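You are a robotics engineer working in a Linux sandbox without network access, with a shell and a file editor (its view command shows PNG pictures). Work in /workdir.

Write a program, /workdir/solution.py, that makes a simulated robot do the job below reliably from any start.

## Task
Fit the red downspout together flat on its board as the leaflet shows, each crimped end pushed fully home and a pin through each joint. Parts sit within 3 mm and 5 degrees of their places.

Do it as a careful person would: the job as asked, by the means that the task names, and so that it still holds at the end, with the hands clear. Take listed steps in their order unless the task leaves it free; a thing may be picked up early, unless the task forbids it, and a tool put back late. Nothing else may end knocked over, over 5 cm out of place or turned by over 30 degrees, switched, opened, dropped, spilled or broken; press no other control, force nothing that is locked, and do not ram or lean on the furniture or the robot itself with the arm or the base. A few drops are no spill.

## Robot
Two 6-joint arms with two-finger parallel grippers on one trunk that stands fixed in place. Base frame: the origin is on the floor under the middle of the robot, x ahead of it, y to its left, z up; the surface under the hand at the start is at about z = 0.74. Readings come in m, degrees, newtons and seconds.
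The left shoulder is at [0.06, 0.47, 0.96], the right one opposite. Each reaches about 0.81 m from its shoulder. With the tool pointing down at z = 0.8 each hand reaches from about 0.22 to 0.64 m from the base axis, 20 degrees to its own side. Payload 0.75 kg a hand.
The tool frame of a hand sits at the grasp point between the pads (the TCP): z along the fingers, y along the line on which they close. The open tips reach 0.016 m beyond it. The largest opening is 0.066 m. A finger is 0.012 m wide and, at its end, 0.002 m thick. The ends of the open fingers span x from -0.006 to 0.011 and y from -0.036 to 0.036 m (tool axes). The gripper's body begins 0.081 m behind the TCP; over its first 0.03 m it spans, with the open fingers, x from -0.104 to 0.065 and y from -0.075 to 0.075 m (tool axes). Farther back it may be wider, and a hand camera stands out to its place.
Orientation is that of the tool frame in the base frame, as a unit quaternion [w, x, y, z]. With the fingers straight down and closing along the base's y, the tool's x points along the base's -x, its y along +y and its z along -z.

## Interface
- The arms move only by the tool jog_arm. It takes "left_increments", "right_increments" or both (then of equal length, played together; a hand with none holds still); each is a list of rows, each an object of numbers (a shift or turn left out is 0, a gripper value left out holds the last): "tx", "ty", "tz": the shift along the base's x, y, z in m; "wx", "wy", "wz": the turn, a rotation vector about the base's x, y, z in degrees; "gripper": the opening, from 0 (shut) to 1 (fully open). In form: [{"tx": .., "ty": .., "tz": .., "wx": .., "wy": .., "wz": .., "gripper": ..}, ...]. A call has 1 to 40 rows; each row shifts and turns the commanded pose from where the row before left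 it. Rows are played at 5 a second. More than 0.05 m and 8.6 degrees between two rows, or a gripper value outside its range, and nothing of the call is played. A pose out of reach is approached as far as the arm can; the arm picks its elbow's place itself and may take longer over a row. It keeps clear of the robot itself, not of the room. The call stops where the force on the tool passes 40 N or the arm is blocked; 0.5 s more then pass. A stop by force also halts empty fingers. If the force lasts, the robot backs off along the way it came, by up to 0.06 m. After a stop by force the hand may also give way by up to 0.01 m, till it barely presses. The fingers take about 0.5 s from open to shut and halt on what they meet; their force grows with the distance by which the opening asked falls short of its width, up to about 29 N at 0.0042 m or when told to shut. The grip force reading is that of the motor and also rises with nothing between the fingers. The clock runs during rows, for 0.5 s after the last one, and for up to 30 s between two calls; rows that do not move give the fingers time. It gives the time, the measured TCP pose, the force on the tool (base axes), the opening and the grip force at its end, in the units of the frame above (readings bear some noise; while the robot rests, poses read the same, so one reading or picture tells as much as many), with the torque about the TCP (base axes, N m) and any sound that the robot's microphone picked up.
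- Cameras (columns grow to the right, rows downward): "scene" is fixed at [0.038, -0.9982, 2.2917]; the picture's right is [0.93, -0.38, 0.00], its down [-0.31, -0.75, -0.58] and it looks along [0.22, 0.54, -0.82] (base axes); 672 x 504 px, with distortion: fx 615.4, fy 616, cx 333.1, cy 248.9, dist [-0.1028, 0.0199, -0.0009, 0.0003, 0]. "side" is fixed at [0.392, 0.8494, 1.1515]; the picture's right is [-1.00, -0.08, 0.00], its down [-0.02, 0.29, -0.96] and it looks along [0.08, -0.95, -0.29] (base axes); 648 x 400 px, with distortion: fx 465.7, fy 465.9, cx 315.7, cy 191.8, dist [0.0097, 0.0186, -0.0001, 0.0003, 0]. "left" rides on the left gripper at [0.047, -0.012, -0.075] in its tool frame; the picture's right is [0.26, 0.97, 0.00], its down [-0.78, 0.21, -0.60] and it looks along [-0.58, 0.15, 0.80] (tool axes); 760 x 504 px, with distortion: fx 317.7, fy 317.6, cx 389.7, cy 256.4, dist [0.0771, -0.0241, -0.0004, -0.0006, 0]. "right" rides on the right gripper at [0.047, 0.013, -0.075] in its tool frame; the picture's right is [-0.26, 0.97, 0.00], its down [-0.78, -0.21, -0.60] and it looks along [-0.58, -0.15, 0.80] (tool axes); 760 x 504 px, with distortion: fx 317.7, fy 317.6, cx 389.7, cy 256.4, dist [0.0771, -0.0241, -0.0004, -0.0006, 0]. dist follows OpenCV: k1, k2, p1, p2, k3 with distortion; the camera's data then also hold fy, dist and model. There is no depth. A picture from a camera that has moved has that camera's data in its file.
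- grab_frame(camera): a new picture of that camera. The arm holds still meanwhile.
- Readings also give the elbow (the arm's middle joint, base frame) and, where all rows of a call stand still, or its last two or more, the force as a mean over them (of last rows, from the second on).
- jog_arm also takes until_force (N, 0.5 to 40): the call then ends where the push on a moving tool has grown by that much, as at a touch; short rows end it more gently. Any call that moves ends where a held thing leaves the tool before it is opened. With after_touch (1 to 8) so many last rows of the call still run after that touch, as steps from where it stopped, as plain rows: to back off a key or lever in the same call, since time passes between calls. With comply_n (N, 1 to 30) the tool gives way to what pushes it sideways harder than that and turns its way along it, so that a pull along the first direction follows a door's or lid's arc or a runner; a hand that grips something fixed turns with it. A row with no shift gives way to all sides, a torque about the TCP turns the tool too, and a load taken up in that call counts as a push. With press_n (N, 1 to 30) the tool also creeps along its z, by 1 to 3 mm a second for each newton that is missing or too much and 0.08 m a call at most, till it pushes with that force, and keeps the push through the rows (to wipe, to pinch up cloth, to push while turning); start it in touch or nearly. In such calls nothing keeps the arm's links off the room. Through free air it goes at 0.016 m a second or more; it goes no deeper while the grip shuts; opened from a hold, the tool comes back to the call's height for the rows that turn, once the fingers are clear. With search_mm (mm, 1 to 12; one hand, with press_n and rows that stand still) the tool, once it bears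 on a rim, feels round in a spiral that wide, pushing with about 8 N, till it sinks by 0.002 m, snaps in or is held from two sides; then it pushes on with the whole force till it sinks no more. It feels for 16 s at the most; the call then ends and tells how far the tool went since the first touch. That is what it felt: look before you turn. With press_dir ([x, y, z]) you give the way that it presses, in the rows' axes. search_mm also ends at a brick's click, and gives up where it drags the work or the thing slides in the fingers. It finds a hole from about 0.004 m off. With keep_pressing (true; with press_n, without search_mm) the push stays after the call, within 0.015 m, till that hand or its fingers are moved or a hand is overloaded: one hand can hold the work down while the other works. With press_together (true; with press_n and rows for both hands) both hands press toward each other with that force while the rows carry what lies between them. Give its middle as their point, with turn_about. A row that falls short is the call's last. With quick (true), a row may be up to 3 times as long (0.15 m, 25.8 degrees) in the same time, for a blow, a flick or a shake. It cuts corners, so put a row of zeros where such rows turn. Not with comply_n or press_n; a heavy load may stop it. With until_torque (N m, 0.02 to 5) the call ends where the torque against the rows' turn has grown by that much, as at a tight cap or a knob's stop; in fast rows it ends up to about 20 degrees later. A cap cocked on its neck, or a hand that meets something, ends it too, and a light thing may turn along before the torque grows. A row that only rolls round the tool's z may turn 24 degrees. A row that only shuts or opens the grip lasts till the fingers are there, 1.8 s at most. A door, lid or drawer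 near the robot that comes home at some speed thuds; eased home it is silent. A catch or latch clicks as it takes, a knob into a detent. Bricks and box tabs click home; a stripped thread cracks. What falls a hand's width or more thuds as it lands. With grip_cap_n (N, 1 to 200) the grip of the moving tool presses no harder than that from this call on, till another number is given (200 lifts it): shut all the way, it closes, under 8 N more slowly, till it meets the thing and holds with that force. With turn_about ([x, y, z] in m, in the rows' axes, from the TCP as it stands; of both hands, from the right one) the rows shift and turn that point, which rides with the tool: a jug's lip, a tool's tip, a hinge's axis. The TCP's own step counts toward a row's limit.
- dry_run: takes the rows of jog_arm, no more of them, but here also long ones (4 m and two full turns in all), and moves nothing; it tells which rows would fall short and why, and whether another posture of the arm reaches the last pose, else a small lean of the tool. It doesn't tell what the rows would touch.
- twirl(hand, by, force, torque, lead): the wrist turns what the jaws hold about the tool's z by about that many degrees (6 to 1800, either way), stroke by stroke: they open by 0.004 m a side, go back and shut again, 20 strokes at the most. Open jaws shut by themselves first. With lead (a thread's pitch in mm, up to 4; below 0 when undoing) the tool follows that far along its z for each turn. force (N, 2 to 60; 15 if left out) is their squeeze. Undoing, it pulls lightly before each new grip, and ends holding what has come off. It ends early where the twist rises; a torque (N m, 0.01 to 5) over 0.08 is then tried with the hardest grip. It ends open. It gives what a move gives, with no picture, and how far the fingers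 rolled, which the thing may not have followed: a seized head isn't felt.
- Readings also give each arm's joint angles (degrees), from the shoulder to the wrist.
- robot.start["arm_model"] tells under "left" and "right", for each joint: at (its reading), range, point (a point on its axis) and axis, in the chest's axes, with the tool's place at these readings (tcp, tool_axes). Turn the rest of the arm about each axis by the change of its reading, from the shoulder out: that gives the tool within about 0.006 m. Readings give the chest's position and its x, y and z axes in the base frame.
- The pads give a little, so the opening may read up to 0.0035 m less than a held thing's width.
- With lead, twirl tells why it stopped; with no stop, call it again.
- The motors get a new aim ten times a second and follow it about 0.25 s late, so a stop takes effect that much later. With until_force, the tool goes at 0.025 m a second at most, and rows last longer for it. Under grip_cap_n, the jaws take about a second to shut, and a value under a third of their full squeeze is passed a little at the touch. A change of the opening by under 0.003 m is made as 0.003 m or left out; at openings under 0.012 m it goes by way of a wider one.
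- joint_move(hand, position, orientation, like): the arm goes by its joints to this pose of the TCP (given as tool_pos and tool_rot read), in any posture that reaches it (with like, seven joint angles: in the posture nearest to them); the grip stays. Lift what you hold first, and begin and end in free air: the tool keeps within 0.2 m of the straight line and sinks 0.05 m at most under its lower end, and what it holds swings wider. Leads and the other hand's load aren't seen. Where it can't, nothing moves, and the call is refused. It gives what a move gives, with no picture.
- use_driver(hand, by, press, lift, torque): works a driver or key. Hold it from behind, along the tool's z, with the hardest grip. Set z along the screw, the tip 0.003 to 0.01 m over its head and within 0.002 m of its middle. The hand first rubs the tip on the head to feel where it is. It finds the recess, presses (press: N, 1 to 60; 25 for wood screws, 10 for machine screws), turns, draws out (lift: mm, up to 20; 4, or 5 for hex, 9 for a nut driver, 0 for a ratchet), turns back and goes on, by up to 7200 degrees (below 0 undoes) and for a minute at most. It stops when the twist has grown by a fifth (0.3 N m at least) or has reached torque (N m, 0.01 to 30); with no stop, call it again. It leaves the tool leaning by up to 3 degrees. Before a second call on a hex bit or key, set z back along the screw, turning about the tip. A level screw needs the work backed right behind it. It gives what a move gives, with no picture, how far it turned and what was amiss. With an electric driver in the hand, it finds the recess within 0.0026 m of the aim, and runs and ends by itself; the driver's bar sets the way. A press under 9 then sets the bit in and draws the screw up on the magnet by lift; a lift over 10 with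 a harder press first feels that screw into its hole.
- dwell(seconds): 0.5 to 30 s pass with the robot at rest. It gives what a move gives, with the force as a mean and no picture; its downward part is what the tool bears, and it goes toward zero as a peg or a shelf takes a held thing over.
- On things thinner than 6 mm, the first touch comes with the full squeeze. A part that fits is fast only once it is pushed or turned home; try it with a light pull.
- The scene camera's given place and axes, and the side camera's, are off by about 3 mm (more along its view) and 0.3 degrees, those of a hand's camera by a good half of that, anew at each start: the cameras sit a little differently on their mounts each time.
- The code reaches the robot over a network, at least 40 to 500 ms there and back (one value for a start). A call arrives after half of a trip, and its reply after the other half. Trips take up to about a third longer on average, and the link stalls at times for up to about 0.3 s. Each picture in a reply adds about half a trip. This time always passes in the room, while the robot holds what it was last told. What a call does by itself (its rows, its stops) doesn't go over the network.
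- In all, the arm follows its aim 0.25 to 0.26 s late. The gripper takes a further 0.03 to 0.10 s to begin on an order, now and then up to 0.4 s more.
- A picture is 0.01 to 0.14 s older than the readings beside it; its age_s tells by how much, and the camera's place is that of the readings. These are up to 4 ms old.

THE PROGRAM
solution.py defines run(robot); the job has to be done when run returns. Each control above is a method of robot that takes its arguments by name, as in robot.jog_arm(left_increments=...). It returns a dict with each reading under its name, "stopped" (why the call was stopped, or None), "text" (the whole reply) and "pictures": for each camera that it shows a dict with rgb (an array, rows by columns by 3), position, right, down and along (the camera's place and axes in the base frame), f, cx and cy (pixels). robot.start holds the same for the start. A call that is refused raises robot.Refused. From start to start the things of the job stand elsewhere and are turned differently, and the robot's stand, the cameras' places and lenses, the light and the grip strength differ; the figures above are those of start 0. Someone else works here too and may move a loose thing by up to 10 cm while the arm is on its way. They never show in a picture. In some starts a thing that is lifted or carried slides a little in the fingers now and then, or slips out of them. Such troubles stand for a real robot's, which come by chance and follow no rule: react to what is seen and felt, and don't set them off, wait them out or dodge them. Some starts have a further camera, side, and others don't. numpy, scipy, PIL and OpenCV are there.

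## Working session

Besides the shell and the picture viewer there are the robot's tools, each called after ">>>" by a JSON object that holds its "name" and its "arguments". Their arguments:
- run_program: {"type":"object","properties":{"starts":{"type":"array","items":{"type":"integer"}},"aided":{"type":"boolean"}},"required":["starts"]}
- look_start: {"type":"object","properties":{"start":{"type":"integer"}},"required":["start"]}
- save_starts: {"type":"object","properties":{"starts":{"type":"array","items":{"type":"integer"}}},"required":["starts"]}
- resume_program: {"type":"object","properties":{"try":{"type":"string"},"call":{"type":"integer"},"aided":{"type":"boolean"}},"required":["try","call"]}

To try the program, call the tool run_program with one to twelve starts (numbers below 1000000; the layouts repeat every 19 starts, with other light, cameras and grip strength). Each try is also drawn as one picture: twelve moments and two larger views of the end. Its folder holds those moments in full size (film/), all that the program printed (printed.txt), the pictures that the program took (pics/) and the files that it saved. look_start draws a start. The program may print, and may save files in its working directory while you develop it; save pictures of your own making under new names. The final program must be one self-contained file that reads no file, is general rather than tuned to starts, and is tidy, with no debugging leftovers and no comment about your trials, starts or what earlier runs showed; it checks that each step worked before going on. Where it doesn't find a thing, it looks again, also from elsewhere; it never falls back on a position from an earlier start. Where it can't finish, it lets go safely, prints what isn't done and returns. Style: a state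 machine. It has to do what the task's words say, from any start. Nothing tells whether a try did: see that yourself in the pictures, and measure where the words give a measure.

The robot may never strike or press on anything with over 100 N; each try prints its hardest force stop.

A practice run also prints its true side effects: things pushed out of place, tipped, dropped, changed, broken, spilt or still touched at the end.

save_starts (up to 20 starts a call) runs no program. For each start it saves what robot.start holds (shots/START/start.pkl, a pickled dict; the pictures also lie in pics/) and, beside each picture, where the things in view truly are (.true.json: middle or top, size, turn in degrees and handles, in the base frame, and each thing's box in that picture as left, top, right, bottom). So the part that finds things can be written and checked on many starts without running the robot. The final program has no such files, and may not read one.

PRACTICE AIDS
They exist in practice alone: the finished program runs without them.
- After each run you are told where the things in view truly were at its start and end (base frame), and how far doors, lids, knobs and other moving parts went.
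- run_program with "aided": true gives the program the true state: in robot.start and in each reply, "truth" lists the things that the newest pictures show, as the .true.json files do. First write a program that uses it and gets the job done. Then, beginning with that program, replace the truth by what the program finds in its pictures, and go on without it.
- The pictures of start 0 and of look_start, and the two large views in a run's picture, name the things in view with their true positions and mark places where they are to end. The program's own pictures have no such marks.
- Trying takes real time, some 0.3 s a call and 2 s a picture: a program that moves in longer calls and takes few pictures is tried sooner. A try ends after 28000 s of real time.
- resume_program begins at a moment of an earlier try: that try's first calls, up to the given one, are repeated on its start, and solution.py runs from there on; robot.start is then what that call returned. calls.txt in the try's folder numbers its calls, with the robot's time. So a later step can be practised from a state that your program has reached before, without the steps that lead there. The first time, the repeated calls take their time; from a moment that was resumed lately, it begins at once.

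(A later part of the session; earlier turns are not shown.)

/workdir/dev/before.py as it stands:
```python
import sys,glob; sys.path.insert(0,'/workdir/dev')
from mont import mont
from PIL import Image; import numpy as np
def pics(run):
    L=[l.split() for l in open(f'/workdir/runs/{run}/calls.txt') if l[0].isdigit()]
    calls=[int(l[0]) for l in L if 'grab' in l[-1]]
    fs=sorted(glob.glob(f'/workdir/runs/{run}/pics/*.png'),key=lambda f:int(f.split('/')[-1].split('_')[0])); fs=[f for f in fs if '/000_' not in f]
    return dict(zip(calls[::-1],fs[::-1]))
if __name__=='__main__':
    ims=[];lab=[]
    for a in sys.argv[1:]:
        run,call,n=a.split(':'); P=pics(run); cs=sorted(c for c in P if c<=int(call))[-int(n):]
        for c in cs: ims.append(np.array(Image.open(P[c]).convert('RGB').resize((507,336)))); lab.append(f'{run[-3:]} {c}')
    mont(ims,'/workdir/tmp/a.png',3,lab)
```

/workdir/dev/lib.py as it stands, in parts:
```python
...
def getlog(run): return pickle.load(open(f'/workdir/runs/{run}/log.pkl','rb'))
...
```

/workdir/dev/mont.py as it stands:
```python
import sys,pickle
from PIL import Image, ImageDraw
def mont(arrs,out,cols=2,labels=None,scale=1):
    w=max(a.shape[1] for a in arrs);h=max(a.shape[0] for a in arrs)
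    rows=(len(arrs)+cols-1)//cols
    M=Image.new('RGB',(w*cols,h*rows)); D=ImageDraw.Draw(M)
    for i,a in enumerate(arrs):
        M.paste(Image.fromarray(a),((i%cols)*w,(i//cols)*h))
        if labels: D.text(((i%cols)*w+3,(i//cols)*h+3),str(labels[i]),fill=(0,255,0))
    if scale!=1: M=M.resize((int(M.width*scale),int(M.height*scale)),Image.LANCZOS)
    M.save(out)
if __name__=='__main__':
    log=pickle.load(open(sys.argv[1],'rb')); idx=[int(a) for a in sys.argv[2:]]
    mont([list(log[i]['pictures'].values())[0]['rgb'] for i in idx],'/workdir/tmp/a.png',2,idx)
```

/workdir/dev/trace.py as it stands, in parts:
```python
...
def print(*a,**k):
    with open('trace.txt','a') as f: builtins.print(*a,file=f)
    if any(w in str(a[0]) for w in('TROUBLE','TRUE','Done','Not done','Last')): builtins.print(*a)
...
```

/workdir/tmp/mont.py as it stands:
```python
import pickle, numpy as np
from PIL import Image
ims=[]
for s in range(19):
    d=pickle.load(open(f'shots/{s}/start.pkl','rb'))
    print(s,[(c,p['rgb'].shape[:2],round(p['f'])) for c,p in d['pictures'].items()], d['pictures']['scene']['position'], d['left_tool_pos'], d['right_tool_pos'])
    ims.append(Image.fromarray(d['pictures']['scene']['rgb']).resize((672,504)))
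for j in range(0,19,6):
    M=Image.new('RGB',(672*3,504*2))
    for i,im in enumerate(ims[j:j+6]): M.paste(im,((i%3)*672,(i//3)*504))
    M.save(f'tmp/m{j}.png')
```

>>> {"name": "run_program", "arguments": {"starts": [201,203,205,210,211,212,213,214,215,216], "aided": true}}

```text
start 201: the program ran to its end; ended at 1728 s after 761 calls; force stops 0; side effects: none; picture: runs/047_start201/film.png
truly, at the start (base frame, m): red elbow middle [0.346, 0.41, 0.792], turned -90.0 degrees; short red pipe middle [0.346, 0.182, 0.792], turned 65.0 degrees; red elbow middle [0.533, 0.394, 0.792], turned -15.0 degrees; long red pipe middle [0.585, 0.011, 0.792], turned -90.0 degrees; red elbow middle [0.549, -0.31, 0.792], turned -90.0 degrees; medium red pipe middle [0.392, -0.312, 0.792], turned 165.0 degrees; sheet pin middle [0.467, 0.017, 0.758], turned -152.0 degrees; sheet pin middle [0.368, -0.085, 0.758], turned 12.0 degrees; sheet pin middle [0.396, 0.025, 0.758], turned 27.0 degrees; sheet pin middle [0.495, -0.02, 0.758], turned -140.0 degrees; sheet pin middle [0.513, 0.162, 0.758], turned -8.0 degrees; downspout kit board middle [0.45, 0.05, 0.755], turned -90.0 degrees
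truly, at the end (base frame, m): red elbow middle [0.423, 0.264, 0.792], turned -92.0 degrees; short red pipe middle [0.5, 0.213, 0.792], turned -17.0 degrees; red elbow middle [0.574, 0.154, 0.792], turned -17.0 degrees; long red pipe middle [0.595, 0.014, 0.792], turned -92.0 degrees; red elbow middle [0.553, -0.12, 0.792], turned -92.0 degrees; medium red pipe middle [0.453, -0.17, 0.792], turned -167.0 degrees; sheet pin middle [0.597, 0.099, 0.838], turned 79.0 degrees; sheet pin middle [0.506, -0.157, 0.838], turned 27.0 degrees; sheet pin middle [0.468, 0.224, 0.838], turned -58.0 degrees; sheet pin middle [0.535, 0.203, 0.838], turned -77.0 degrees; sheet pin middle [0.591, -0.072, 0.838], turned -9.0 degrees
  !! TROUBLE 369 the left hand does not reach there
  TRUE forcing a shift
Done: all five joints are pushed home and pinned; the parts lie within 1.6 mm of their places.

start 203: the program ran to its end; ended at 1840 s after 814 calls; force stops 0; side effects: none; picture: runs/047_start203/film.png
truly, at the start (base frame, m): red elbow middle [0.344, 0.365, 0.792], turned -89.0 degrees; short red pipe middle [0.476, -0.089, 0.792], turned 99.0 degrees; red elbow middle [0.532, 0.35, 0.792], turned -14.0 degrees; long red pipe middle [0.588, -0.031, 0.792], turned -89.0 degrees; red elbow middle [0.556, -0.353, 0.792], turned -89.0 degrees; medium red pipe middle [0.311, -0.355, 0.792], turned -71.0 degrees; sheet pin middle [0.47, 0.202, 0.758], turned 137.0 degrees; sheet pin middle [0.538, 0.239, 0.758], turned -138.0 degrees; sheet pin middle [0.507, 0.055, 0.758], turned 151.0 degrees; sheet pin middle [0.409, -0.107, 0.758], turned 167.0 degrees; sheet pin middle [0.452, -0.009, 0.758], turned 65.0 degrees; downspout kit board middle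 [0.453, 0.006, 0.755], turned -89.0 degrees
truly, at the end (base frame, m): red elbow middle [0.428, 0.206, 0.792], turned -92.0 degrees; short red pipe middle [0.505, 0.156, 0.792], turned -17.0 degrees; red elbow middle [0.577, 0.097, 0.792], turned -16.0 degrees; long red pipe middle [0.599, -0.042, 0.792], turned -92.0 degrees; red elbow middle [0.558, -0.177, 0.792], turned -92.0 degrees; medium red pipe middle [0.457, -0.225, 0.792], turned -167.0 degrees; sheet pin middle [0.601, 0.042, 0.838], turned -30.0 degrees; sheet pin middle [0.539, 0.145, 0.838], turned 0.0 degrees; sheet pin middle [0.472, 0.167, 0.838], turned -106.0 degrees; sheet pin middle [0.596, -0.128, 0.838], turned 41.0 degrees; sheet pin middle [0.51, -0.213, 0.838], turned 44.0 degrees
  TRUE forcing a shift
Done: all five joints are pushed home and pinned; the parts lie within 1.9 mm of their places.

start 205: the program ran to its end; ended at 1650 s after 694 calls; force stops 0; side effects: none; picture: runs/047_start205/film.png
truly, at the start (base frame, m): red elbow middle [0.396, 0.26, 0.792], turned -90.0 degrees; short red pipe middle [0.485, -0.169, 0.792], turned -5.0 degrees; red elbow middle [0.584, 0.243, 0.792], turned -15.0 degrees; long red pipe middle [0.635, -0.139, 0.792], turned -90.0 degrees; red elbow middle [0.599, -0.46, 0.792], turned -90.0 degrees; medium red pipe middle [0.452, -0.383, 0.792], turned 177.0 degrees; sheet pin middle [0.491, 0.139, 0.758], turned 86.0 degrees; sheet pin middle [0.396, -0.02, 0.758], turned -163.0 degrees; sheet pin middle [0.478, -0.056, 0.758], turned -135.0 degrees; sheet pin middle [0.534, 0.045, 0.758], turned -115.0 degrees; sheet pin middle [0.56, -0.015, 0.758], turned 75.0 degrees; downspout kit board middle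 [0.5, -0.1, 0.755], turned -90.0 degrees
truly, at the end (base frame, m): red elbow middle [0.464, 0.107, 0.792], turned -91.0 degrees; short red pipe middle [0.542, 0.058, 0.792], turned -15.0 degrees; red elbow middle [0.616, 0.001, 0.792], turned -15.0 degrees; long red pipe middle [0.642, -0.138, 0.792], turned -90.0 degrees; red elbow middle [0.606, -0.275, 0.792], turned -90.0 degrees; medium red pipe middle [0.507, -0.329, 0.792], turned -164.0 degrees; sheet pin middle [0.577, 0.049, 0.838], turned 22.0 degrees; sheet pin middle [0.509, 0.067, 0.838], turned -82.0 degrees; sheet pin middle [0.641, -0.054, 0.838], turned 77.0 degrees; sheet pin middle [0.641, -0.224, 0.838], turned 61.0 degrees; sheet pin middle [0.56, -0.314, 0.838], turned -30.0 degrees
  TRUE forcing a shift
Done: all five joints are pushed home and pinned; the parts lie within 2.1 mm of their places.

start 210: the program ran to its end; ended at 1775 s after 697 calls; force stops 0; side effects: none; picture: runs/047_start210/film.png
truly, at the start (base frame, m): red elbow middle [0.342, 0.366, 0.792], turned -89.0 degrees; short red pipe middle [0.384, -0.143, 0.792], turned 57.0 degrees; red elbow middle [0.53, 0.351, 0.792], turned -14.0 degrees; long red pipe middle [0.586, -0.03, 0.792], turned -89.0 degrees; red elbow middle [0.554, -0.352, 0.792], turned -89.0 degrees; medium red pipe middle [0.359, -0.297, 0.792], turned -151.0 degrees; sheet pin middle [0.445, 0.167, 0.758], turned -156.0 degrees; sheet pin middle [0.356, 0.026, 0.758], turned -103.0 degrees; sheet pin middle [0.399, 0.191, 0.758], turned 139.0 degrees; sheet pin middle [0.342, 0.088, 0.758], turned -138.0 degrees; sheet pin middle [0.509, 0.001, 0.758], turned -135.0 degrees; downspout kit board middle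 [0.451, 0.007, 0.755], turned -89.0 degrees
truly, at the end (base frame, m): red elbow middle [0.417, 0.211, 0.792], turned -91.0 degrees; short red pipe middle [0.496, 0.162, 0.792], turned -16.0 degrees; red elbow middle [0.571, 0.105, 0.792], turned -15.0 degrees; long red pipe middle [0.596, -0.034, 0.792], turned -90.0 degrees; red elbow middle [0.558, -0.17, 0.792], turned -90.0 degrees; medium red pipe middle [0.459, -0.222, 0.792], turned -165.0 degrees; sheet pin middle [0.595, -0.119, 0.838], turned 87.0 degrees; sheet pin middle [0.512, -0.208, 0.838], turned 65.0 degrees; sheet pin middle [0.596, 0.051, 0.838], turned 90.0 degrees; sheet pin middle [0.463, 0.171, 0.838], turned 75.0 degrees; sheet pin middle [0.531, 0.153, 0.838], turned 111.0 degrees
  !! TROUBLE 127 the short pipe is not where it was
Done: all five joints are pushed home and pinned; the parts lie within 2.1 mm of their places.

start 211: the program ran to its end; ended at 1799 s after 737 calls; force stops 0; side effects: none; picture: runs/047_start211/film.png
truly, at the start (base frame, m): red elbow middle [0.396, 0.441, 0.792], turned 169.0 degrees; short red pipe middle [0.512, -0.007, 0.792], turned 83.0 degrees; red elbow middle [0.584, 0.443, 0.792], turned -15.0 degrees; long red pipe middle [0.635, 0.061, 0.792], turned -90.0 degrees; red elbow middle [0.599, -0.26, 0.792], turned -90.0 degrees; medium red pipe middle [0.412, -0.19, 0.792], turned -61.0 degrees; sheet pin middle [0.549, 0.27, 0.758], turned -166.0 degrees; sheet pin middle [0.46, 0.122, 0.758], turned 168.0 degrees; sheet pin middle [0.408, 0.264, 0.758], turned -172.0 degrees; sheet pin middle [0.454, 0.288, 0.758], turned -133.0 degrees; sheet pin middle [0.556, 0.134, 0.758], turned 63.0 degrees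; downspout kit board middle [0.5, 0.1, 0.755], turned -90.0 degrees
truly, at the end (base frame, m): red elbow middle [0.461, 0.298, 0.792], turned -88.0 degrees; short red pipe middle [0.541, 0.253, 0.792], turned -13.0 degrees; red elbow middle [0.617, 0.199, 0.792], turned -13.0 degrees; long red pipe middle [0.646, 0.062, 0.792], turned -88.0 degrees; red elbow middle [0.614, -0.076, 0.792], turned -88.0 degrees; medium red pipe middle [0.518, -0.133, 0.792], turned -162.0 degrees; sheet pin middle [0.649, -0.024, 0.838], turned 131.0 degrees; sheet pin middle [0.508, 0.26, 0.838], turned 127.0 degrees; sheet pin middle [0.644, 0.146, 0.838], turned 80.0 degrees; sheet pin middle [0.575, 0.245, 0.838], turned 87.0 degrees; sheet pin middle [0.569, -0.116, 0.838], turned -172.0 degrees
Done: all five joints are pushed home and pinned; the parts lie within 1.8 mm of their places.

start 212: the program ran to its end; ended at 1776 s after 828 calls; force stops 0; side effects: none; picture: runs/047_start212/film.png
truly, at the start (base frame, m): red elbow middle [0.403, 0.317, 0.792], turned -91.0 degrees; short red pipe middle [0.465, 0.141, 0.792], turned 160.0 degrees; red elbow middle [0.59, 0.299, 0.792], turned -16.0 degrees; long red pipe middle [0.637, -0.084, 0.792], turned -91.0 degrees; red elbow middle [0.597, -0.405, 0.792], turned -91.0 degrees; medium red pipe middle [0.387, -0.31, 0.792], turned -172.0 degrees; sheet pin middle [0.385, 0.141, 0.758], turned -107.0 degrees; sheet pin middle [0.576, -0.113, 0.758], turned -127.0 degrees; sheet pin middle [0.541, -0.14, 0.758], turned 139.0 degrees; sheet pin middle [0.478, 0.046, 0.758], turned -128.0 degrees; sheet pin middle [0.474, -0.18, 0.758], turned -57.0 degrees; downspout kit board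 middle [0.503, -0.044, 0.755], turned -91.0 degrees
truly, at the end (base frame, m): red elbow middle [0.47, 0.159, 0.792], turned -92.0 degrees; short red pipe middle [0.547, 0.11, 0.792], turned -17.0 degrees; red elbow middle [0.619, 0.051, 0.792], turned -17.0 degrees; long red pipe middle [0.641, -0.088, 0.792], turned -92.0 degrees; red elbow middle [0.601, -0.223, 0.792], turned -92.0 degrees; medium red pipe middle [0.5, -0.273, 0.792], turned -166.0 degrees; sheet pin middle [0.639, -0.175, 0.838], turned 137.0 degrees; sheet pin middle [0.514, 0.119, 0.838], turned 36.0 degrees; sheet pin middle [0.553, -0.26, 0.838], turned 117.0 degrees; sheet pin middle [0.643, -0.005, 0.838], turned 7.0 degrees; sheet pin middle [0.582, 0.1, 0.838], turned 109.0 degrees
  !! TROUBLE 87 a part is not where it was
Done: all five joints are pushed home and pinned; the parts lie within 2.4 mm of their places.

start 213: the program ran to its end; ended at 1659 s after 727 calls; force stops 0; side effects: none; picture: runs/047_start213/film.png
truly, at the start (base frame, m): red elbow middle [0.319, 0.348, 0.792], turned -147.0 degrees; short red pipe middle [0.522, 0.139, 0.792], turned -46.0 degrees; red elbow middle [0.534, 0.343, 0.792], turned -15.0 degrees; long red pipe middle [0.585, -0.039, 0.792], turned -90.0 degrees; red elbow middle [0.549, -0.36, 0.792], turned -90.0 degrees; medium red pipe middle [0.375, -0.263, 0.792], turned -69.0 degrees; sheet pin middle [0.441, -0.159, 0.758], turned 129.0 degrees; sheet pin middle [0.422, 0.006, 0.758], turned -167.0 degrees; sheet pin middle [0.523, -0.095, 0.758], turned -52.0 degrees; sheet pin middle [0.44, 0.06, 0.758], turned -65.0 degrees; sheet pin middle [0.349, -0.152, 0.758], turned -39.0 degrees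; downspout kit board middle [0.45, 0.0, 0.755], turned -90.0 degrees
truly, at the end (base frame, m): red elbow middle [0.398, 0.105, 0.792], turned -89.0 degrees; short red pipe middle [0.478, 0.059, 0.792], turned -13.0 degrees; red elbow middle [0.553, 0.004, 0.792], turned -14.0 degrees; long red pipe middle [0.58, -0.135, 0.792], turned -89.0 degrees; red elbow middle [0.546, -0.272, 0.792], turned -90.0 degrees; medium red pipe middle [0.448, -0.325, 0.792], turned -165.0 degrees; sheet pin middle [0.579, -0.05, 0.838], turned -169.0 degrees; sheet pin middle [0.5, -0.31, 0.838], turned 158.0 degrees; sheet pin middle [0.513, 0.051, 0.838], turned -25.0 degrees; sheet pin middle [0.581, -0.221, 0.838], turned 120.0 degrees; sheet pin middle [0.445, 0.067, 0.838], turned 161.0 degrees
  !! TROUBLE 64 a part is not where it was
Done: all five joints are pushed home and pinned; the parts lie within 1.8 mm of their places.

start 214: the program ran to its end; ended at 1378 s after 607 calls; force stops 0; side effects: none; picture: runs/047_start214/film.png
truly, at the start (base frame, m): red elbow middle [0.384, 0.283, 0.792], turned 143.0 degrees; short red pipe middle [0.492, -0.141, 0.792], turned -108.0 degrees; red elbow middle [0.584, 0.293, 0.792], turned -15.0 degrees; long red pipe middle [0.635, -0.089, 0.792], turned -90.0 degrees; red elbow middle [0.599, -0.41, 0.792], turned -90.0 degrees; medium red pipe middle [0.454, -0.368, 0.792], turned -61.0 degrees; sheet pin middle [0.497, 0.138, 0.758], turned -32.0 degrees; sheet pin middle [0.458, 0.122, 0.758], turned 96.0 degrees; sheet pin middle [0.573, -0.005, 0.758], turned 11.0 degrees; sheet pin middle [0.498, 0.043, 0.758], turned -113.0 degrees; sheet pin middle [0.397, 0.08, 0.758],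 turned -178.0 degrees; downspout kit board middle [0.5, -0.05, 0.755], turned -90.0 degrees; downspout adapter middle [0.59, -0.885, 0.761], turned -90.0 degrees; folded crew t-shirt middle [0.699, -0.664, 0.769], turned -89.0 degrees; folded crew t-shirt middle [0.716, -0.659, 0.749], turned -91.0 degrees; leaf basket middle [0.585, -0.975, 0.776], turned 90.0 degrees
truly, at the end (base frame, m): red elbow middle [0.453, 0.148, 0.792], turned -90.0 degrees; short red pipe middle [0.533, 0.102, 0.792], turned -14.0 degrees; red elbow middle [0.61, 0.048, 0.792], turned -12.0 degrees; long red pipe middle [0.64, -0.09, 0.792], turned -88.0 degrees; red elbow middle [0.609, -0.227, 0.792], turned -88.0 degrees; medium red pipe middle [0.513, -0.283, 0.792], turned -163.0 degrees; sheet pin middle [0.637, -0.006, 0.838], turned 127.0 degrees; sheet pin middle [0.568, 0.094, 0.838], turned 42.0 degrees; sheet pin middle [0.566, -0.266, 0.838], turned 49.0 degrees; sheet pin middle [0.643, -0.176, 0.838], turned 145.0 degrees; sheet pin middle [0.499, 0.11, 0.838], turned 52.0 degrees
Done: all five joints are pushed home and pinned; the parts lie within 1.6 mm of their places.

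start 215: the program ran to its end; ended at 1720 s after 735 calls; force stops 0; side effects: none; picture: runs/047_start215/film.png
truly, at the start (base frame, m): red elbow middle [0.389, 0.452, 0.792], turned -165.0 degrees; short red pipe middle [0.45, 0.02, 0.792], turned -168.0 degrees; red elbow middle [0.581, 0.454, 0.792], turned -15.0 degrees; long red pipe middle [0.632, 0.072, 0.792], turned -90.0 degrees; red elbow middle [0.596, -0.249, 0.792], turned -90.0 degrees; medium red pipe middle [0.394, -0.237, 0.792], turned -23.0 degrees; sheet pin middle [0.408, 0.199, 0.758], turned -104.0 degrees; sheet pin middle [0.568, 0.003, 0.759], turned 136.0 degrees; sheet pin middle [0.572, -0.027, 0.758], turned 44.0 degrees; sheet pin middle [0.431, 0.263, 0.758], turned -109.0 degrees; sheet pin middle [0.491, 0.129, 0.758], turned 152.0 degrees; downspout kit board middle [0.497, 0.111, 0.755], turned -90.0 degrees
truly, at the end (base frame, m): red elbow middle [0.48, 0.323, 0.792], turned -92.0 degrees; short red pipe middle [0.557, 0.273, 0.792], turned -17.0 degrees; red elbow middle [0.629, 0.213, 0.792], turned -17.0 degrees; long red pipe middle [0.648, 0.073, 0.792], turned -92.0 degrees; red elbow middle [0.608, -0.063, 0.793], turned -92.0 degrees; medium red pipe middle [0.507, -0.116, 0.797], turned -163.0 degrees; sheet pin middle [0.652, 0.157, 0.838], turned -99.0 degrees; sheet pin middle [0.525, 0.283, 0.838], turned 128.0 degrees; sheet pin middle [0.562, -0.1, 0.839], turned 56.0 degrees; sheet pin middle [0.645, -0.013, 0.838], turned 124.0 degrees; sheet pin middle [0.592, 0.262, 0.838], turned 178.0 degrees
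Not done: the end with the medium pipe lies 5.1 mm from its place.

start 216: the program ran to its end; ended at 1540 s after 658 calls; force stops 0; side effects: none; picture: runs/047_start216/film.png
truly, at the start (base frame, m): red elbow middle [0.335, 0.325, 0.792], turned -145.0 degrees; short red pipe middle [0.423, 0.068, 0.792], turned -36.0 degrees; red elbow middle [0.533, 0.344, 0.792], turned -15.0 degrees; long red pipe middle [0.585, -0.039, 0.792], turned -90.0 degrees; red elbow middle [0.549, -0.36, 0.792], turned -90.0 degrees; medium red pipe middle [0.382, -0.315, 0.792], turned 96.0 degrees; sheet pin middle [0.535, 0.123, 0.758], turned -48.0 degrees; sheet pin middle [0.412, -0.049, 0.758], turned 12.0 degrees; sheet pin middle [0.571, -0.162, 0.758], turned 81.0 degrees; sheet pin middle [0.373, -0.061, 0.758], turned 140.0 degrees; sheet pin middle [0.38, -0.019, 0.758], turned -171.0 degrees; downspout kit board middle [0.45, 0.0, 0.755], turned -90.0 degrees
truly, at the end (base frame, m): red elbow middle [0.411, 0.202, 0.792], turned -89.0 degrees; short red pipe middle [0.49, 0.155, 0.792], turned -15.0 degrees; red elbow middle [0.564, 0.098, 0.792], turned -15.0 degrees; long red pipe middle [0.59, -0.04, 0.792], turned -90.0 degrees; red elbow middle [0.554, -0.176, 0.792], turned -90.0 degrees; medium red pipe middle [0.456, -0.228, 0.792], turned -165.0 degrees; sheet pin middle [0.525, 0.146, 0.838], turned 128.0 degrees; sheet pin middle [0.509, -0.213, 0.838], turned 113.0 degrees; sheet pin middle [0.59, -0.126, 0.838], turned 113.0 degrees; sheet pin middle [0.457, 0.164, 0.838], turned 169.0 degrees; sheet pin middle [0.59, 0.044, 0.838], turned 59.0 degrees
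  !! TROUBLE 51 a pin is not where it was
  !! TROUBLE 102 a pin is not where it was
Done: all five joints are pushed home and pinned; the parts lie within 2.1 mm of their places.
```

```bash
cd /workdir; sed -n '/PIN M/,$p' runs/047_start215/trace.txt | cut -c1-330; grep -n "CARRY M\|PUSH M" -A6 runs/047_start215/trace.txt | cut -c1-260 | head -40
```

```text
543 [2624s] PIN M right lean35 tw-10 [ 0.502  0.043 42.   ]
     seen 548 p[ 1.6 -0.9  0.4] moved[2.3 0.1 0. ]
     held 553 [0.2 0.  0. ] [0.1 0.  0. ] 0.0118
       sink 569 True tip [27.   0.  29.1] aim [-0.2  0.3] [-0.5  0.2  3.1] [-0.4  0.8  3.4] [-1.6 -0.2 -1. ] [-1.6 -0.2 -4. ] [ -1.4   0.1 -11.2] [  0.3   1.  -14.2]
     standing [[1]]
573 [2764s] INSPECT 
     seen 580 C[-0.6  0.9  1.5] moved[ 0. -0. -0.] M[-1.6  0.3  0.4] moved[-0.  0. -0.]
     seen 586 L[-1.   0.7  0.1] moved[-0.3  0.1 -0. ]
     seen 594 A[-0.3  0.5  1.1] moved[ 0.   0.2 -0. ] S[-1.4  0.4 -0.3] moved[ 0.   0.1 -0.1] B[-0.6 -0.   0.1] moved[ 0.  0. -0.]
     standing [[1, 1, 1, 1], [1, 1, 1, 1, 1, 1], [1, 1, 1, 1], [1, 1, 1, 1], [1, 1, 1]]
     tops C[ 0. -0.] L[-0.1 -0.2] A[0.  0.1] S[ 0.1 -0.1] M[-0.1  0.1] gaps 0.6 0.2 0.4 0.2 0.5 moved B[1.2 0.6 0.1] S[ 3.1 -0.2  0.4] A[ 1.3 -2.4 -1.7] L[1.6 0.3 0.1] C[ 0.2 -1.3 -1. ] M[ 0.7 -0.2 -0. ]
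     skew 2.7 5.8 A[-0.9  0.2  1.1] S[-2.2 -1.5  1.8] B[-4.1 -4.1  1.9] C[-0.9  0.3 -0.8] M[-2.1  1.7 -0.9] L [  0.634    0.1817 268.833 ] kinks [-1.1 -0.7 -0.1 -0.8 -0.1]
     true         A[-1.  -0.   1.6] S[-2.3 -2.2  1.8] B[-3.9 -4.5  1.7] C[-1.   0.1 -0.9] M[-2.1  1.6 -1. ] L [  0.6429   0.173  -91.7675] kinks [-1.6 -0.2  0.1 -0.9 -0. ] tilts [0, 0, 0, 0, 0]
595 [2840s] STRAIGHTEN M right lean0 tw0 tilt0 w57/66 lift0.0 cost0.1 [  0.56   -0.086 192.917]->[  0.562  -0.087 193.833]
     seen 598 M[-1.4 -0.4  0.3] moved[-0.5 -0.5 -0. ]
       nudge o1.5/3.8/z8.4/-1.2 o1.6/3.8/z8.5/-1.2 o3.8/1.3/z5.8/-0.2 o3.7/1.2/z5.7/-0.2 o-1.8/-0.4/z1.2/-0.2 o-1.0/-0.6/z-0.4/-0.1 o1.9/0.7/z1.5/-0.1 o-2.8/-1.0/z-3.0/-0.2 o1.0/-0.0/z1.3/-0.1 o1.4/0.8/z3.2/-0.1 o1.4/0.8/z2.1/-0.1 o-0.6/-0.6/z-3.3/-0.1 S-0.8/-0.4/z-1.8/-0.1 S-1.7/-0.3/z-0.6/-0.1 o-1.3/-0.2/z-0.3/-0.2
617 [2916s] INSPECT 
     seen 623 C[-1.   1.6  0.4] moved[-0.  -0.1 -0. ] M[-3.2  0.3 -0.3] moved[0.2 0.  0. ]
     seen 628 L[ 0.5  3.1 -0.8] moved[-0. -0.  0.]
     seen 636 A[1.8 1.5 0.4] moved[-0.1  0.1 -0. ] S[1.6 0.6 0. ] moved[ 0.   0.1 -0.1] B[ 0.2 -0.4  0.2] moved[ 0. -0.  0.]
     standing [[1, 1, 1, 1, 1], [1, 1, 1, 1], [1, 1, 1, 1], [1, 1, 1, 1], [1, 1, 1]]
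     tops C[0.1 0. ] L[ 0.1 -0.2] A[-0.1  0.3] S[ 0.  -0.1] M[-0.1  0. ] gaps 2.1 0.3 0.4 0.2 0.6 moved B[1.4 0.3 0.1] S[-0.5 -0.   0.7] A[-0.1 -0.4  0. ] L[0.7 0.5 0.2] C[ 0.7 -0.8 -1.3] M[ 1.5  0.1 -0.1]
     skew 4.1 4.8 A[-0.7  1.7  0.9] S[-1.9  0.1  2.3] B[-3.8 -2.8  1.8] C[-1.6  0.6 -1.4] M[-3.3  2.5 -0.9] L [  0.6338   0.1812 269.0445] kinks [-0.9 -1.4  0.5 -1.4  0.5]
     true         A[-0.4  0.3  0.3] S[-0.9 -0.5  1.3] B[-2.  -2.   1.3] C[-1.2  0.1 -0.9] M[-2.8  1.6 -0.7] L [  0.6418   0.1725 -91.4338] kinks [-0.3 -1.1  0.1 -0.9  0.2] tilts [0, 0, 0, 0, 0]
637 [2987s] STRAIGHTEN M right lean0 tw0 tilt0 w57/66 lift0.0 cost0.1 [  0.559  -0.086 193.137]->[  0.562  -0.087 194.044]
     seen 640 M[-2.2  0.4 -0.4] moved[-0.5 -0.1  0. ]
       nudge o-0.7/4.6/z3.1/-1.0 o-0.8/4.6/z3.1/-1.0 o0.6/-0.0/z3.1/-0.0 o0.6/0.1/z3.2/-0.0 o-0.5/0.1/z1.5/-0.0 o0.4/-0.1/z-0.2/0.0 o1.5/0.3/z0.9/0.1 o-0.2/-0.1/z0.8/0.1 S0.0/0.2/z1.0/0.2 S-0.3/0.3/z2.7/0.0 o0.8/0.8/z3.2/0.1
655 [3062s] INSPECT 
     seen 661 C[-2.9  1.2  2. ] moved[-0.2  0.4 -0.1] M[-0.8  0.6  1. ] moved[-0.  -0.2  0.2]
     seen 666 L[-1.2  2.2 -0.3] moved[-0.2  0.1 -0.1]
     seen 674 A[-1.4  0.3  2.2] moved[-0.   0.2 -0.1] S[-4.9  0.8 -0.3] moved[ 0.2  0.2 -0.2] B[ 0.3 -0.9  0.8] moved[-0.  0. -0.]
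     standing [[1, 1, 1, 1, 1], [1, 1, 1, 1], [1, 1, 1, 1], [1, 1, 1, 1], [1, 1, 1]]
     tops C[-0.  -0.1] L[-0.  -0.3] A[0.1 0. ] S[-0.1  0. ] M[ 5.9 14.5] gaps 1.5 0.7 0.3 0.2 0.2 moved B[ 1.3 -0.  -0. ] S[ 5.9 -0.3  0. ] A[ 1.5 -2.1 -1.6] L[ 1.2 -0.2  0.1] C[ 2.3 -0.2 -0.4] M[-4.   3.5 -0.6]
     skew 15.6 7.9 A[-1.4  0.8  1.8] S[-3.8 -1.4  2. ] B[-6.2 -4.9  3. ] C[ 0.9 -0.6  0.8] M[ 2.3 -5.4  3.6] L [  0.6402   0.1813 268.3389] kinks [-1.8 -0.2 -1.   0.8  2.8]
     true         A[-0.9  0.2  1.1] S[-2.5 -1.1  1.8] B[-4.  -3.4  1.8] C[-1.6  0.4 -1.4] M[-2.6 -1.6  2.7] L [  0.6484   0.172  -91.9875] kinks [-1.1 -0.7 -0.  -1.4  4.1] tilts [0, 0, 28, 0, 0]
675 [3137s] STRAIGHTEN M right lean0 tw0 tilt0 w57/66 lift0.0 cost0.1 [  0.567  -0.088 196.942]->[  0.566  -0.086 193.339]
     seen 678 M[-3.3  0.6  0.7] moved[ 1.5 -4.2  0.3]
       nudge
678 [3156s] INSPECT 
     seen 684 C[-1.3  1.9  0.8] moved[-0.1  0.1  0. ] M[-2.4  0.9 -0.1] moved[ 0.  0. -0.]
     seen 689 L[-0.   2.7 -0.3] moved[-0.   0.1 -0. ]
     seen 697 A[0.4 0.8 1. ] moved[-0.1  0.1 -0. ] S[ 1.   1.  -0.5] moved[-0.   0.1 -0.1] B[ 0.5 -1.4  0.9] moved[ 0.1 -0.2  0.1]
     standing [[1, 1, 1, 1], [1, 1, 1, 1], [1, 1, 1, 1], [1, 1, 1, 1], [1, 1]]
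     tops C[-0.1 -0. ] L[ 0.  -0.3] A[0.1 0.1] S[-0.2 -0. ] M[ 8.7 13. ] gaps 1.9 0.9 0.4 0.0 0.2 moved B[1.2 0.2 0. ] S[-0.1 -0.2  0.3] A[ 0.5 -0.9 -0.2] L[ 0.1 -0.3  0.1] C[ 0.6 -0.5 -0.4] M[-1.2  1.1 -0.6]
     skew 15.6 8.1 A[-1.5  1.1  1.9] S[-4.1 -1.2  1.9] B[-6.7 -4.7  3.1] C[-0.5  0.2 -0.5] M[-0.2 -2.4  2.5] L [  0.6405   0.1812 268.3691] kinks [-1.9  0.  -1.2 -0.5  3. ]
     true         A[-0.9  0.2  1.1] S[-2.5 -1.1  1.8] B[-4.  -3.4  1.8] C[-1.6  0.4 -1.4] M[-2.6 -1.6  2.7] L [  0.6484   0.172  -91.9875] kinks [-1.1 -0.7 -0.  -1.4  4.1] tilts [0, 0, 28, 0, 0]
698 [3236s] STRAIGHTEN B left lean0 tw0 tilt0 w57/66 lift0.0 cost2.1 [  0.423   0.389 271.438]->[  0.433   0.395 268.369]
     seen 700 B[ 0.5 -2.3  0.3] moved[-1.1 -1.1 -0.6]
       nudge o-3.7/-5.3/z-0.2/3.1 S-3.6/-5.2/z-0.1/3.1 S0.6/-0.4/z-0.0/0.3 o2.9/-1.0/z-0.1/0.3 o-0.2/-0.5/z0.0/0.3 o-0.5/-0.1/z0.1/0.3 o-0.3/-0.0/z0.2/0.2 S-0.2/-0.2/z0.3/0.1 S-0.2/-0.2/z0.3/0.1 o0.3/-1.1/z0.4/0.1
713 [3340s] INSPECT 
     seen 721 A[1.2 0.2 0. ] moved[ 0.1  0.1 -0.1] S[-1.4 -1.2  0.1] moved[-0.   0.2 -0.1] B[ 0.9 -0.5  0.3] moved[ 0.  -0.   0.1]
     seen 725 L[-0.4  3.8 -0.4] moved[-0.1  0.1 -0.1]
     seen 732 C[ 1.4  1.6 -0.6] moved[0.1 0.  0.1] M[ 0.7  0.8 -0.6] moved[0. 0. 0.]
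     standing [[1, 1, 1], [1, 1, 1, 1, 1], [1, 1, 1], [1, 1, 1, 1], [1, 1, 1]]
     tops C[-0.1  0.1] L[ 0.1 -0.7] A[-0.2  0.1] S[0.1 0.1] M[0.2 0. ] gaps 1.2 0.2 0.5 -0.1 -1.8 moved B[0.4 0.7 0.2] S[ 2.3  0.3 -0.5] A[ 0.  -0.4  0.1] L[ 0.6 -0.9  0.2] C[-1.8  0.8  0.7] M[-6.9  0.3 -0.1]
     skew 5.1 1.6 A[-0.2  1.   0.3] S[-0.7  0.9 -0.3] B[-1.4  0.9  0.6] C[ 0.3 -0.1  0.3] M[ 3.3 -3.9  3.4] L [  0.6438   0.1811 268.4125] kinks [-0.3  0.6 -0.8  0.3  3.2]
     true         A[ 0.3  0.9 -0.1] S[0.1 1.2 0.2] B[-0.7  1.   0.3] C[ 0.3 -0.8  0.3] M[ 0.3 -6.1  4.2] L [  0.6524   0.172  -92.3312] kinks [ 0.1 -0.3 -0.1  0.3  3.9] tilts [0, 0, 4, 0, 0]
733 [3424s] LEAVE 
Not done: the end with the medium pipe lies 5.1 mm from its place.
59:266 [1287s] CARRY M right lean0 tw0 tilt0 w57/66 lift0.028 cost0.1 [  0.325  -0.204 336.821]->[  0.518  -0.098 193.675]
60-     seen 269 M[ 1.6 -0.1 -0.7] moved[ 0.3 -0.1  0. ]
61-     held 272 [0.6 0.  0.1] [-0.1 -0.1  0. ] 0.056
62-279 [1341s] MEASURE 
63-     seen 285 C[0.3 0.9 0.1] moved[-0. -0.  0.] M[-1.6  0.2 -0. ] moved[ 0. -0.  0.]
64-     seam M C [43.2 -0.2 -0.1] gap 43.2
65:285 [1358s] PUSH M right lean0 tw0 tilt0 w57/66 lift0.0 cost0.1 [  0.514  -0.098 193.549]->[  0.556  -0.088 193.694]
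66-     seen 287 M[-0.8  0.3  0.1] moved[0.8 0.1 0.1]
67-     held 291 [-1.3 -0.   0.4] [-0.1  0.3 -0. ] 0.056
68-       slide 43.2/-0.6/-0/z0.0 34.3/-1.7/0/z2.8 34.7/-1.6/0/z2.1 33.6/0.5/0/z1.0 30.5/3.9/-0/z0.6 27.7/1.8/-0/z1.3 35.2/0.8/0/z0.3 34.1/-1.7/-0/z1.3 33.8/-0.0/-0/z1.7 29.1/0.3/-0/z1.7 28.6/0.8/-0/z-0.6 23.8/-1.4/0/z1.2 16.2/-0.5/-0/z-0.4 8.4/-0.3/0/z1.9 -0.
69-308 [1480s] MEASURE 
70-     seen 314 C[ 0.2  1.8 -0.2] moved[-0.   0.1 -0.1] M[-1.6 -0.1  0.4] moved[-0.  -0.  -0.1]
71-     seam M C [2.5 0.3 0.6] gap 1.2
--
122:512 [2454s] PUSH M right lean0 tw0 tilt0 w57/66 lift0.0 cost0.1 [  0.557  -0.087 194.13 ]->[  0.559  -0.086 193.562]
123-     seen 514 M[-1.1  0.2 -0.5] moved[ 0.4 -0.1 -0. ]
124-     held 518 [-1.1 -0.  -0.5] [-0.   0.4 -0. ] 0.056
125-       slide 1.2/1.2/1/z0.0 -0.4/1.0/0/z2.3
126-522 [2509s] MEASURE 
127-     seen 528 C[-1.3  1.7  0.6] moved[-0.1  0.2  0.1] M[-1.2  1.  -0.2] moved[-0.  -0.   0.1]
128-     seam M C [ 2.   0.1 -0.8] gap 0.0
```

```bash
cd /workdir; python dev/before.py 047_start215:640:2 047_start215:661:4 047_start215:732:3; python - <<'E'
exec(open('/workdir/dev/lib.py').read())
for n,k,kw,r in getlog('047_start215'):
    if 636<=n<=657 and k=='jog_arm':
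        rows=list(kw.values())[0]
        print(n,len(rows),[x['gripper'] for x in rows if 'gripper' in x],r['right_tool_pos'],r['right_width'],r['right_force'],r.get('sound'),[w for w in r['text'].splitlines() if 'sound' in w or 'hear' in w])
for n,k,kw,r in getlog('047_start215'):
    if n in (640,657,659,661,728,730,732) and r.get('truth'): print(n,[(t['name'],t['centre'],t['yaw'],t['tilt']) for t in r['truth'] if 'medium' in t['name'] or 'sheet pin' in t['name'] and t['centre'][1]<0])
E
```

```text
638 31 [] [0.2784, -0.5306, 1.0519] 0.0659 [0.0, 0.9, 0.2] None []
639 23 [] [0.4911, -0.1067, 0.8667] 0.0659 [-6.8, -5.3, 0.3] None []
641 12 [] [0.4917, -0.108, 0.8507] 0.0659 [-2.3, -3.0, -0.1] None []
642 12 [] [0.4899, -0.1069, 0.8482] 0.0659 [-3.8, -2.8, -2.6] None []
643 12 [] [0.4899, -0.1059, 0.8476] 0.0659 [-1.2, -1.2, -2.0] None []
644 9 [] [0.4917, -0.1049, 0.8097] 0.0659 [3.4, 3.8, -0.7] None []
645 2 [1.0] [0.4916, -0.1049, 0.8097] 0.0659 [3.0, 3.0, -1.1] None []
646 6 [] [0.494, -0.1092, 0.8097] 0.0659 [0.2, 0.1, -0.5] None []
647 2 [1.0] [0.494, -0.1091, 0.8098] 0.0659 [-0.2, -0.6, -0.2] None []
648 4 [] [0.4929, -0.1093, 0.808] 0.0659 [-1.3, -1.9, -1.1] None []
649 4 [] [0.4939, -0.1093, 0.8064] 0.0659 [-0.3, -1.4, -1.0] None []
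650 4 [] [0.4948, -0.1086, 0.8075] 0.0659 [4.1, 4.1, -1.1] None []
651 4 [] [0.4933, -0.1095, 0.8073] 0.0659 [-1.6, -1.2, -0.1] None []
652 2 [0.0] [0.4934, -0.1091, 0.8075] 0.0562 [2.6, 1.3, 0.6] None []
653 4 [] [0.4931, -0.1091, 0.8092] 0.0562 [4.4, 3.3, 0.8] None []
654 2 [1.0] [0.494, -0.1084, 0.8097] 0.0659 [1.4, 1.5, -1.5] None []
655 10 [] [0.4955, -0.1064, 0.8718] 0.0659 [3.5, 3.0, -0.1] None []
656 12 [] [0.5619, -0.1159, 0.9639] 0.0659 [-9.5, -6.9, -3.6] None []
640 [('medium red pipe', [0.498, -0.11, 0.792], -167.0, 0), ('sheet pin', [0.551, -0.098, 0.838], 27.0, 0), ('sheet pin', [0.637, -0.013, 0.838], 76.0, 0)]
657 [('medium red pipe', [0.502, -0.112, 0.797], -164.0, 4), ('sheet pin', [0.56, -0.093, 0.841], 44.0, 28), ('sheet pin', [0.642, -0.013, 0.838], 74.0, 0)]
659 [('medium red pipe', [0.502, -0.112, 0.797], -164.0, 4), ('sheet pin', [0.56, -0.093, 0.841], 44.0, 28), ('sheet pin', [0.642, -0.013, 0.838], 74.0, 0)]
661 [('medium red pipe', [0.502, -0.112, 0.797], -164.0, 4), ('sheet pin', [0.56, -0.093, 0.841], 44.0, 28), ('sheet pin', [0.642, -0.013, 0.838], 74.0, 0)]
728 [('medium red pipe', [0.507, -0.116, 0.797], -163.0, 4), ('sheet pin', [0.562, -0.1, 0.839], 56.0, 4), ('sheet pin', [0.645, -0.013, 0.838], 124.0, 0)]
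730 [('medium red pipe', [0.507, -0.116, 0.797], -163.0, 4), ('sheet pin', [0.562, -0.1, 0.839], 56.0, 4), ('sheet pin', [0.645, -0.013, 0.838], 124.0, 0)]
732 [('medium red pipe', [0.507, -0.116, 0.797], -163.0, 4), ('sheet pin', [0.562, -0.1, 0.839], 56.0, 4), ('sheet pin', [0.645, -0.013, 0.838], 124.0, 0)]
```

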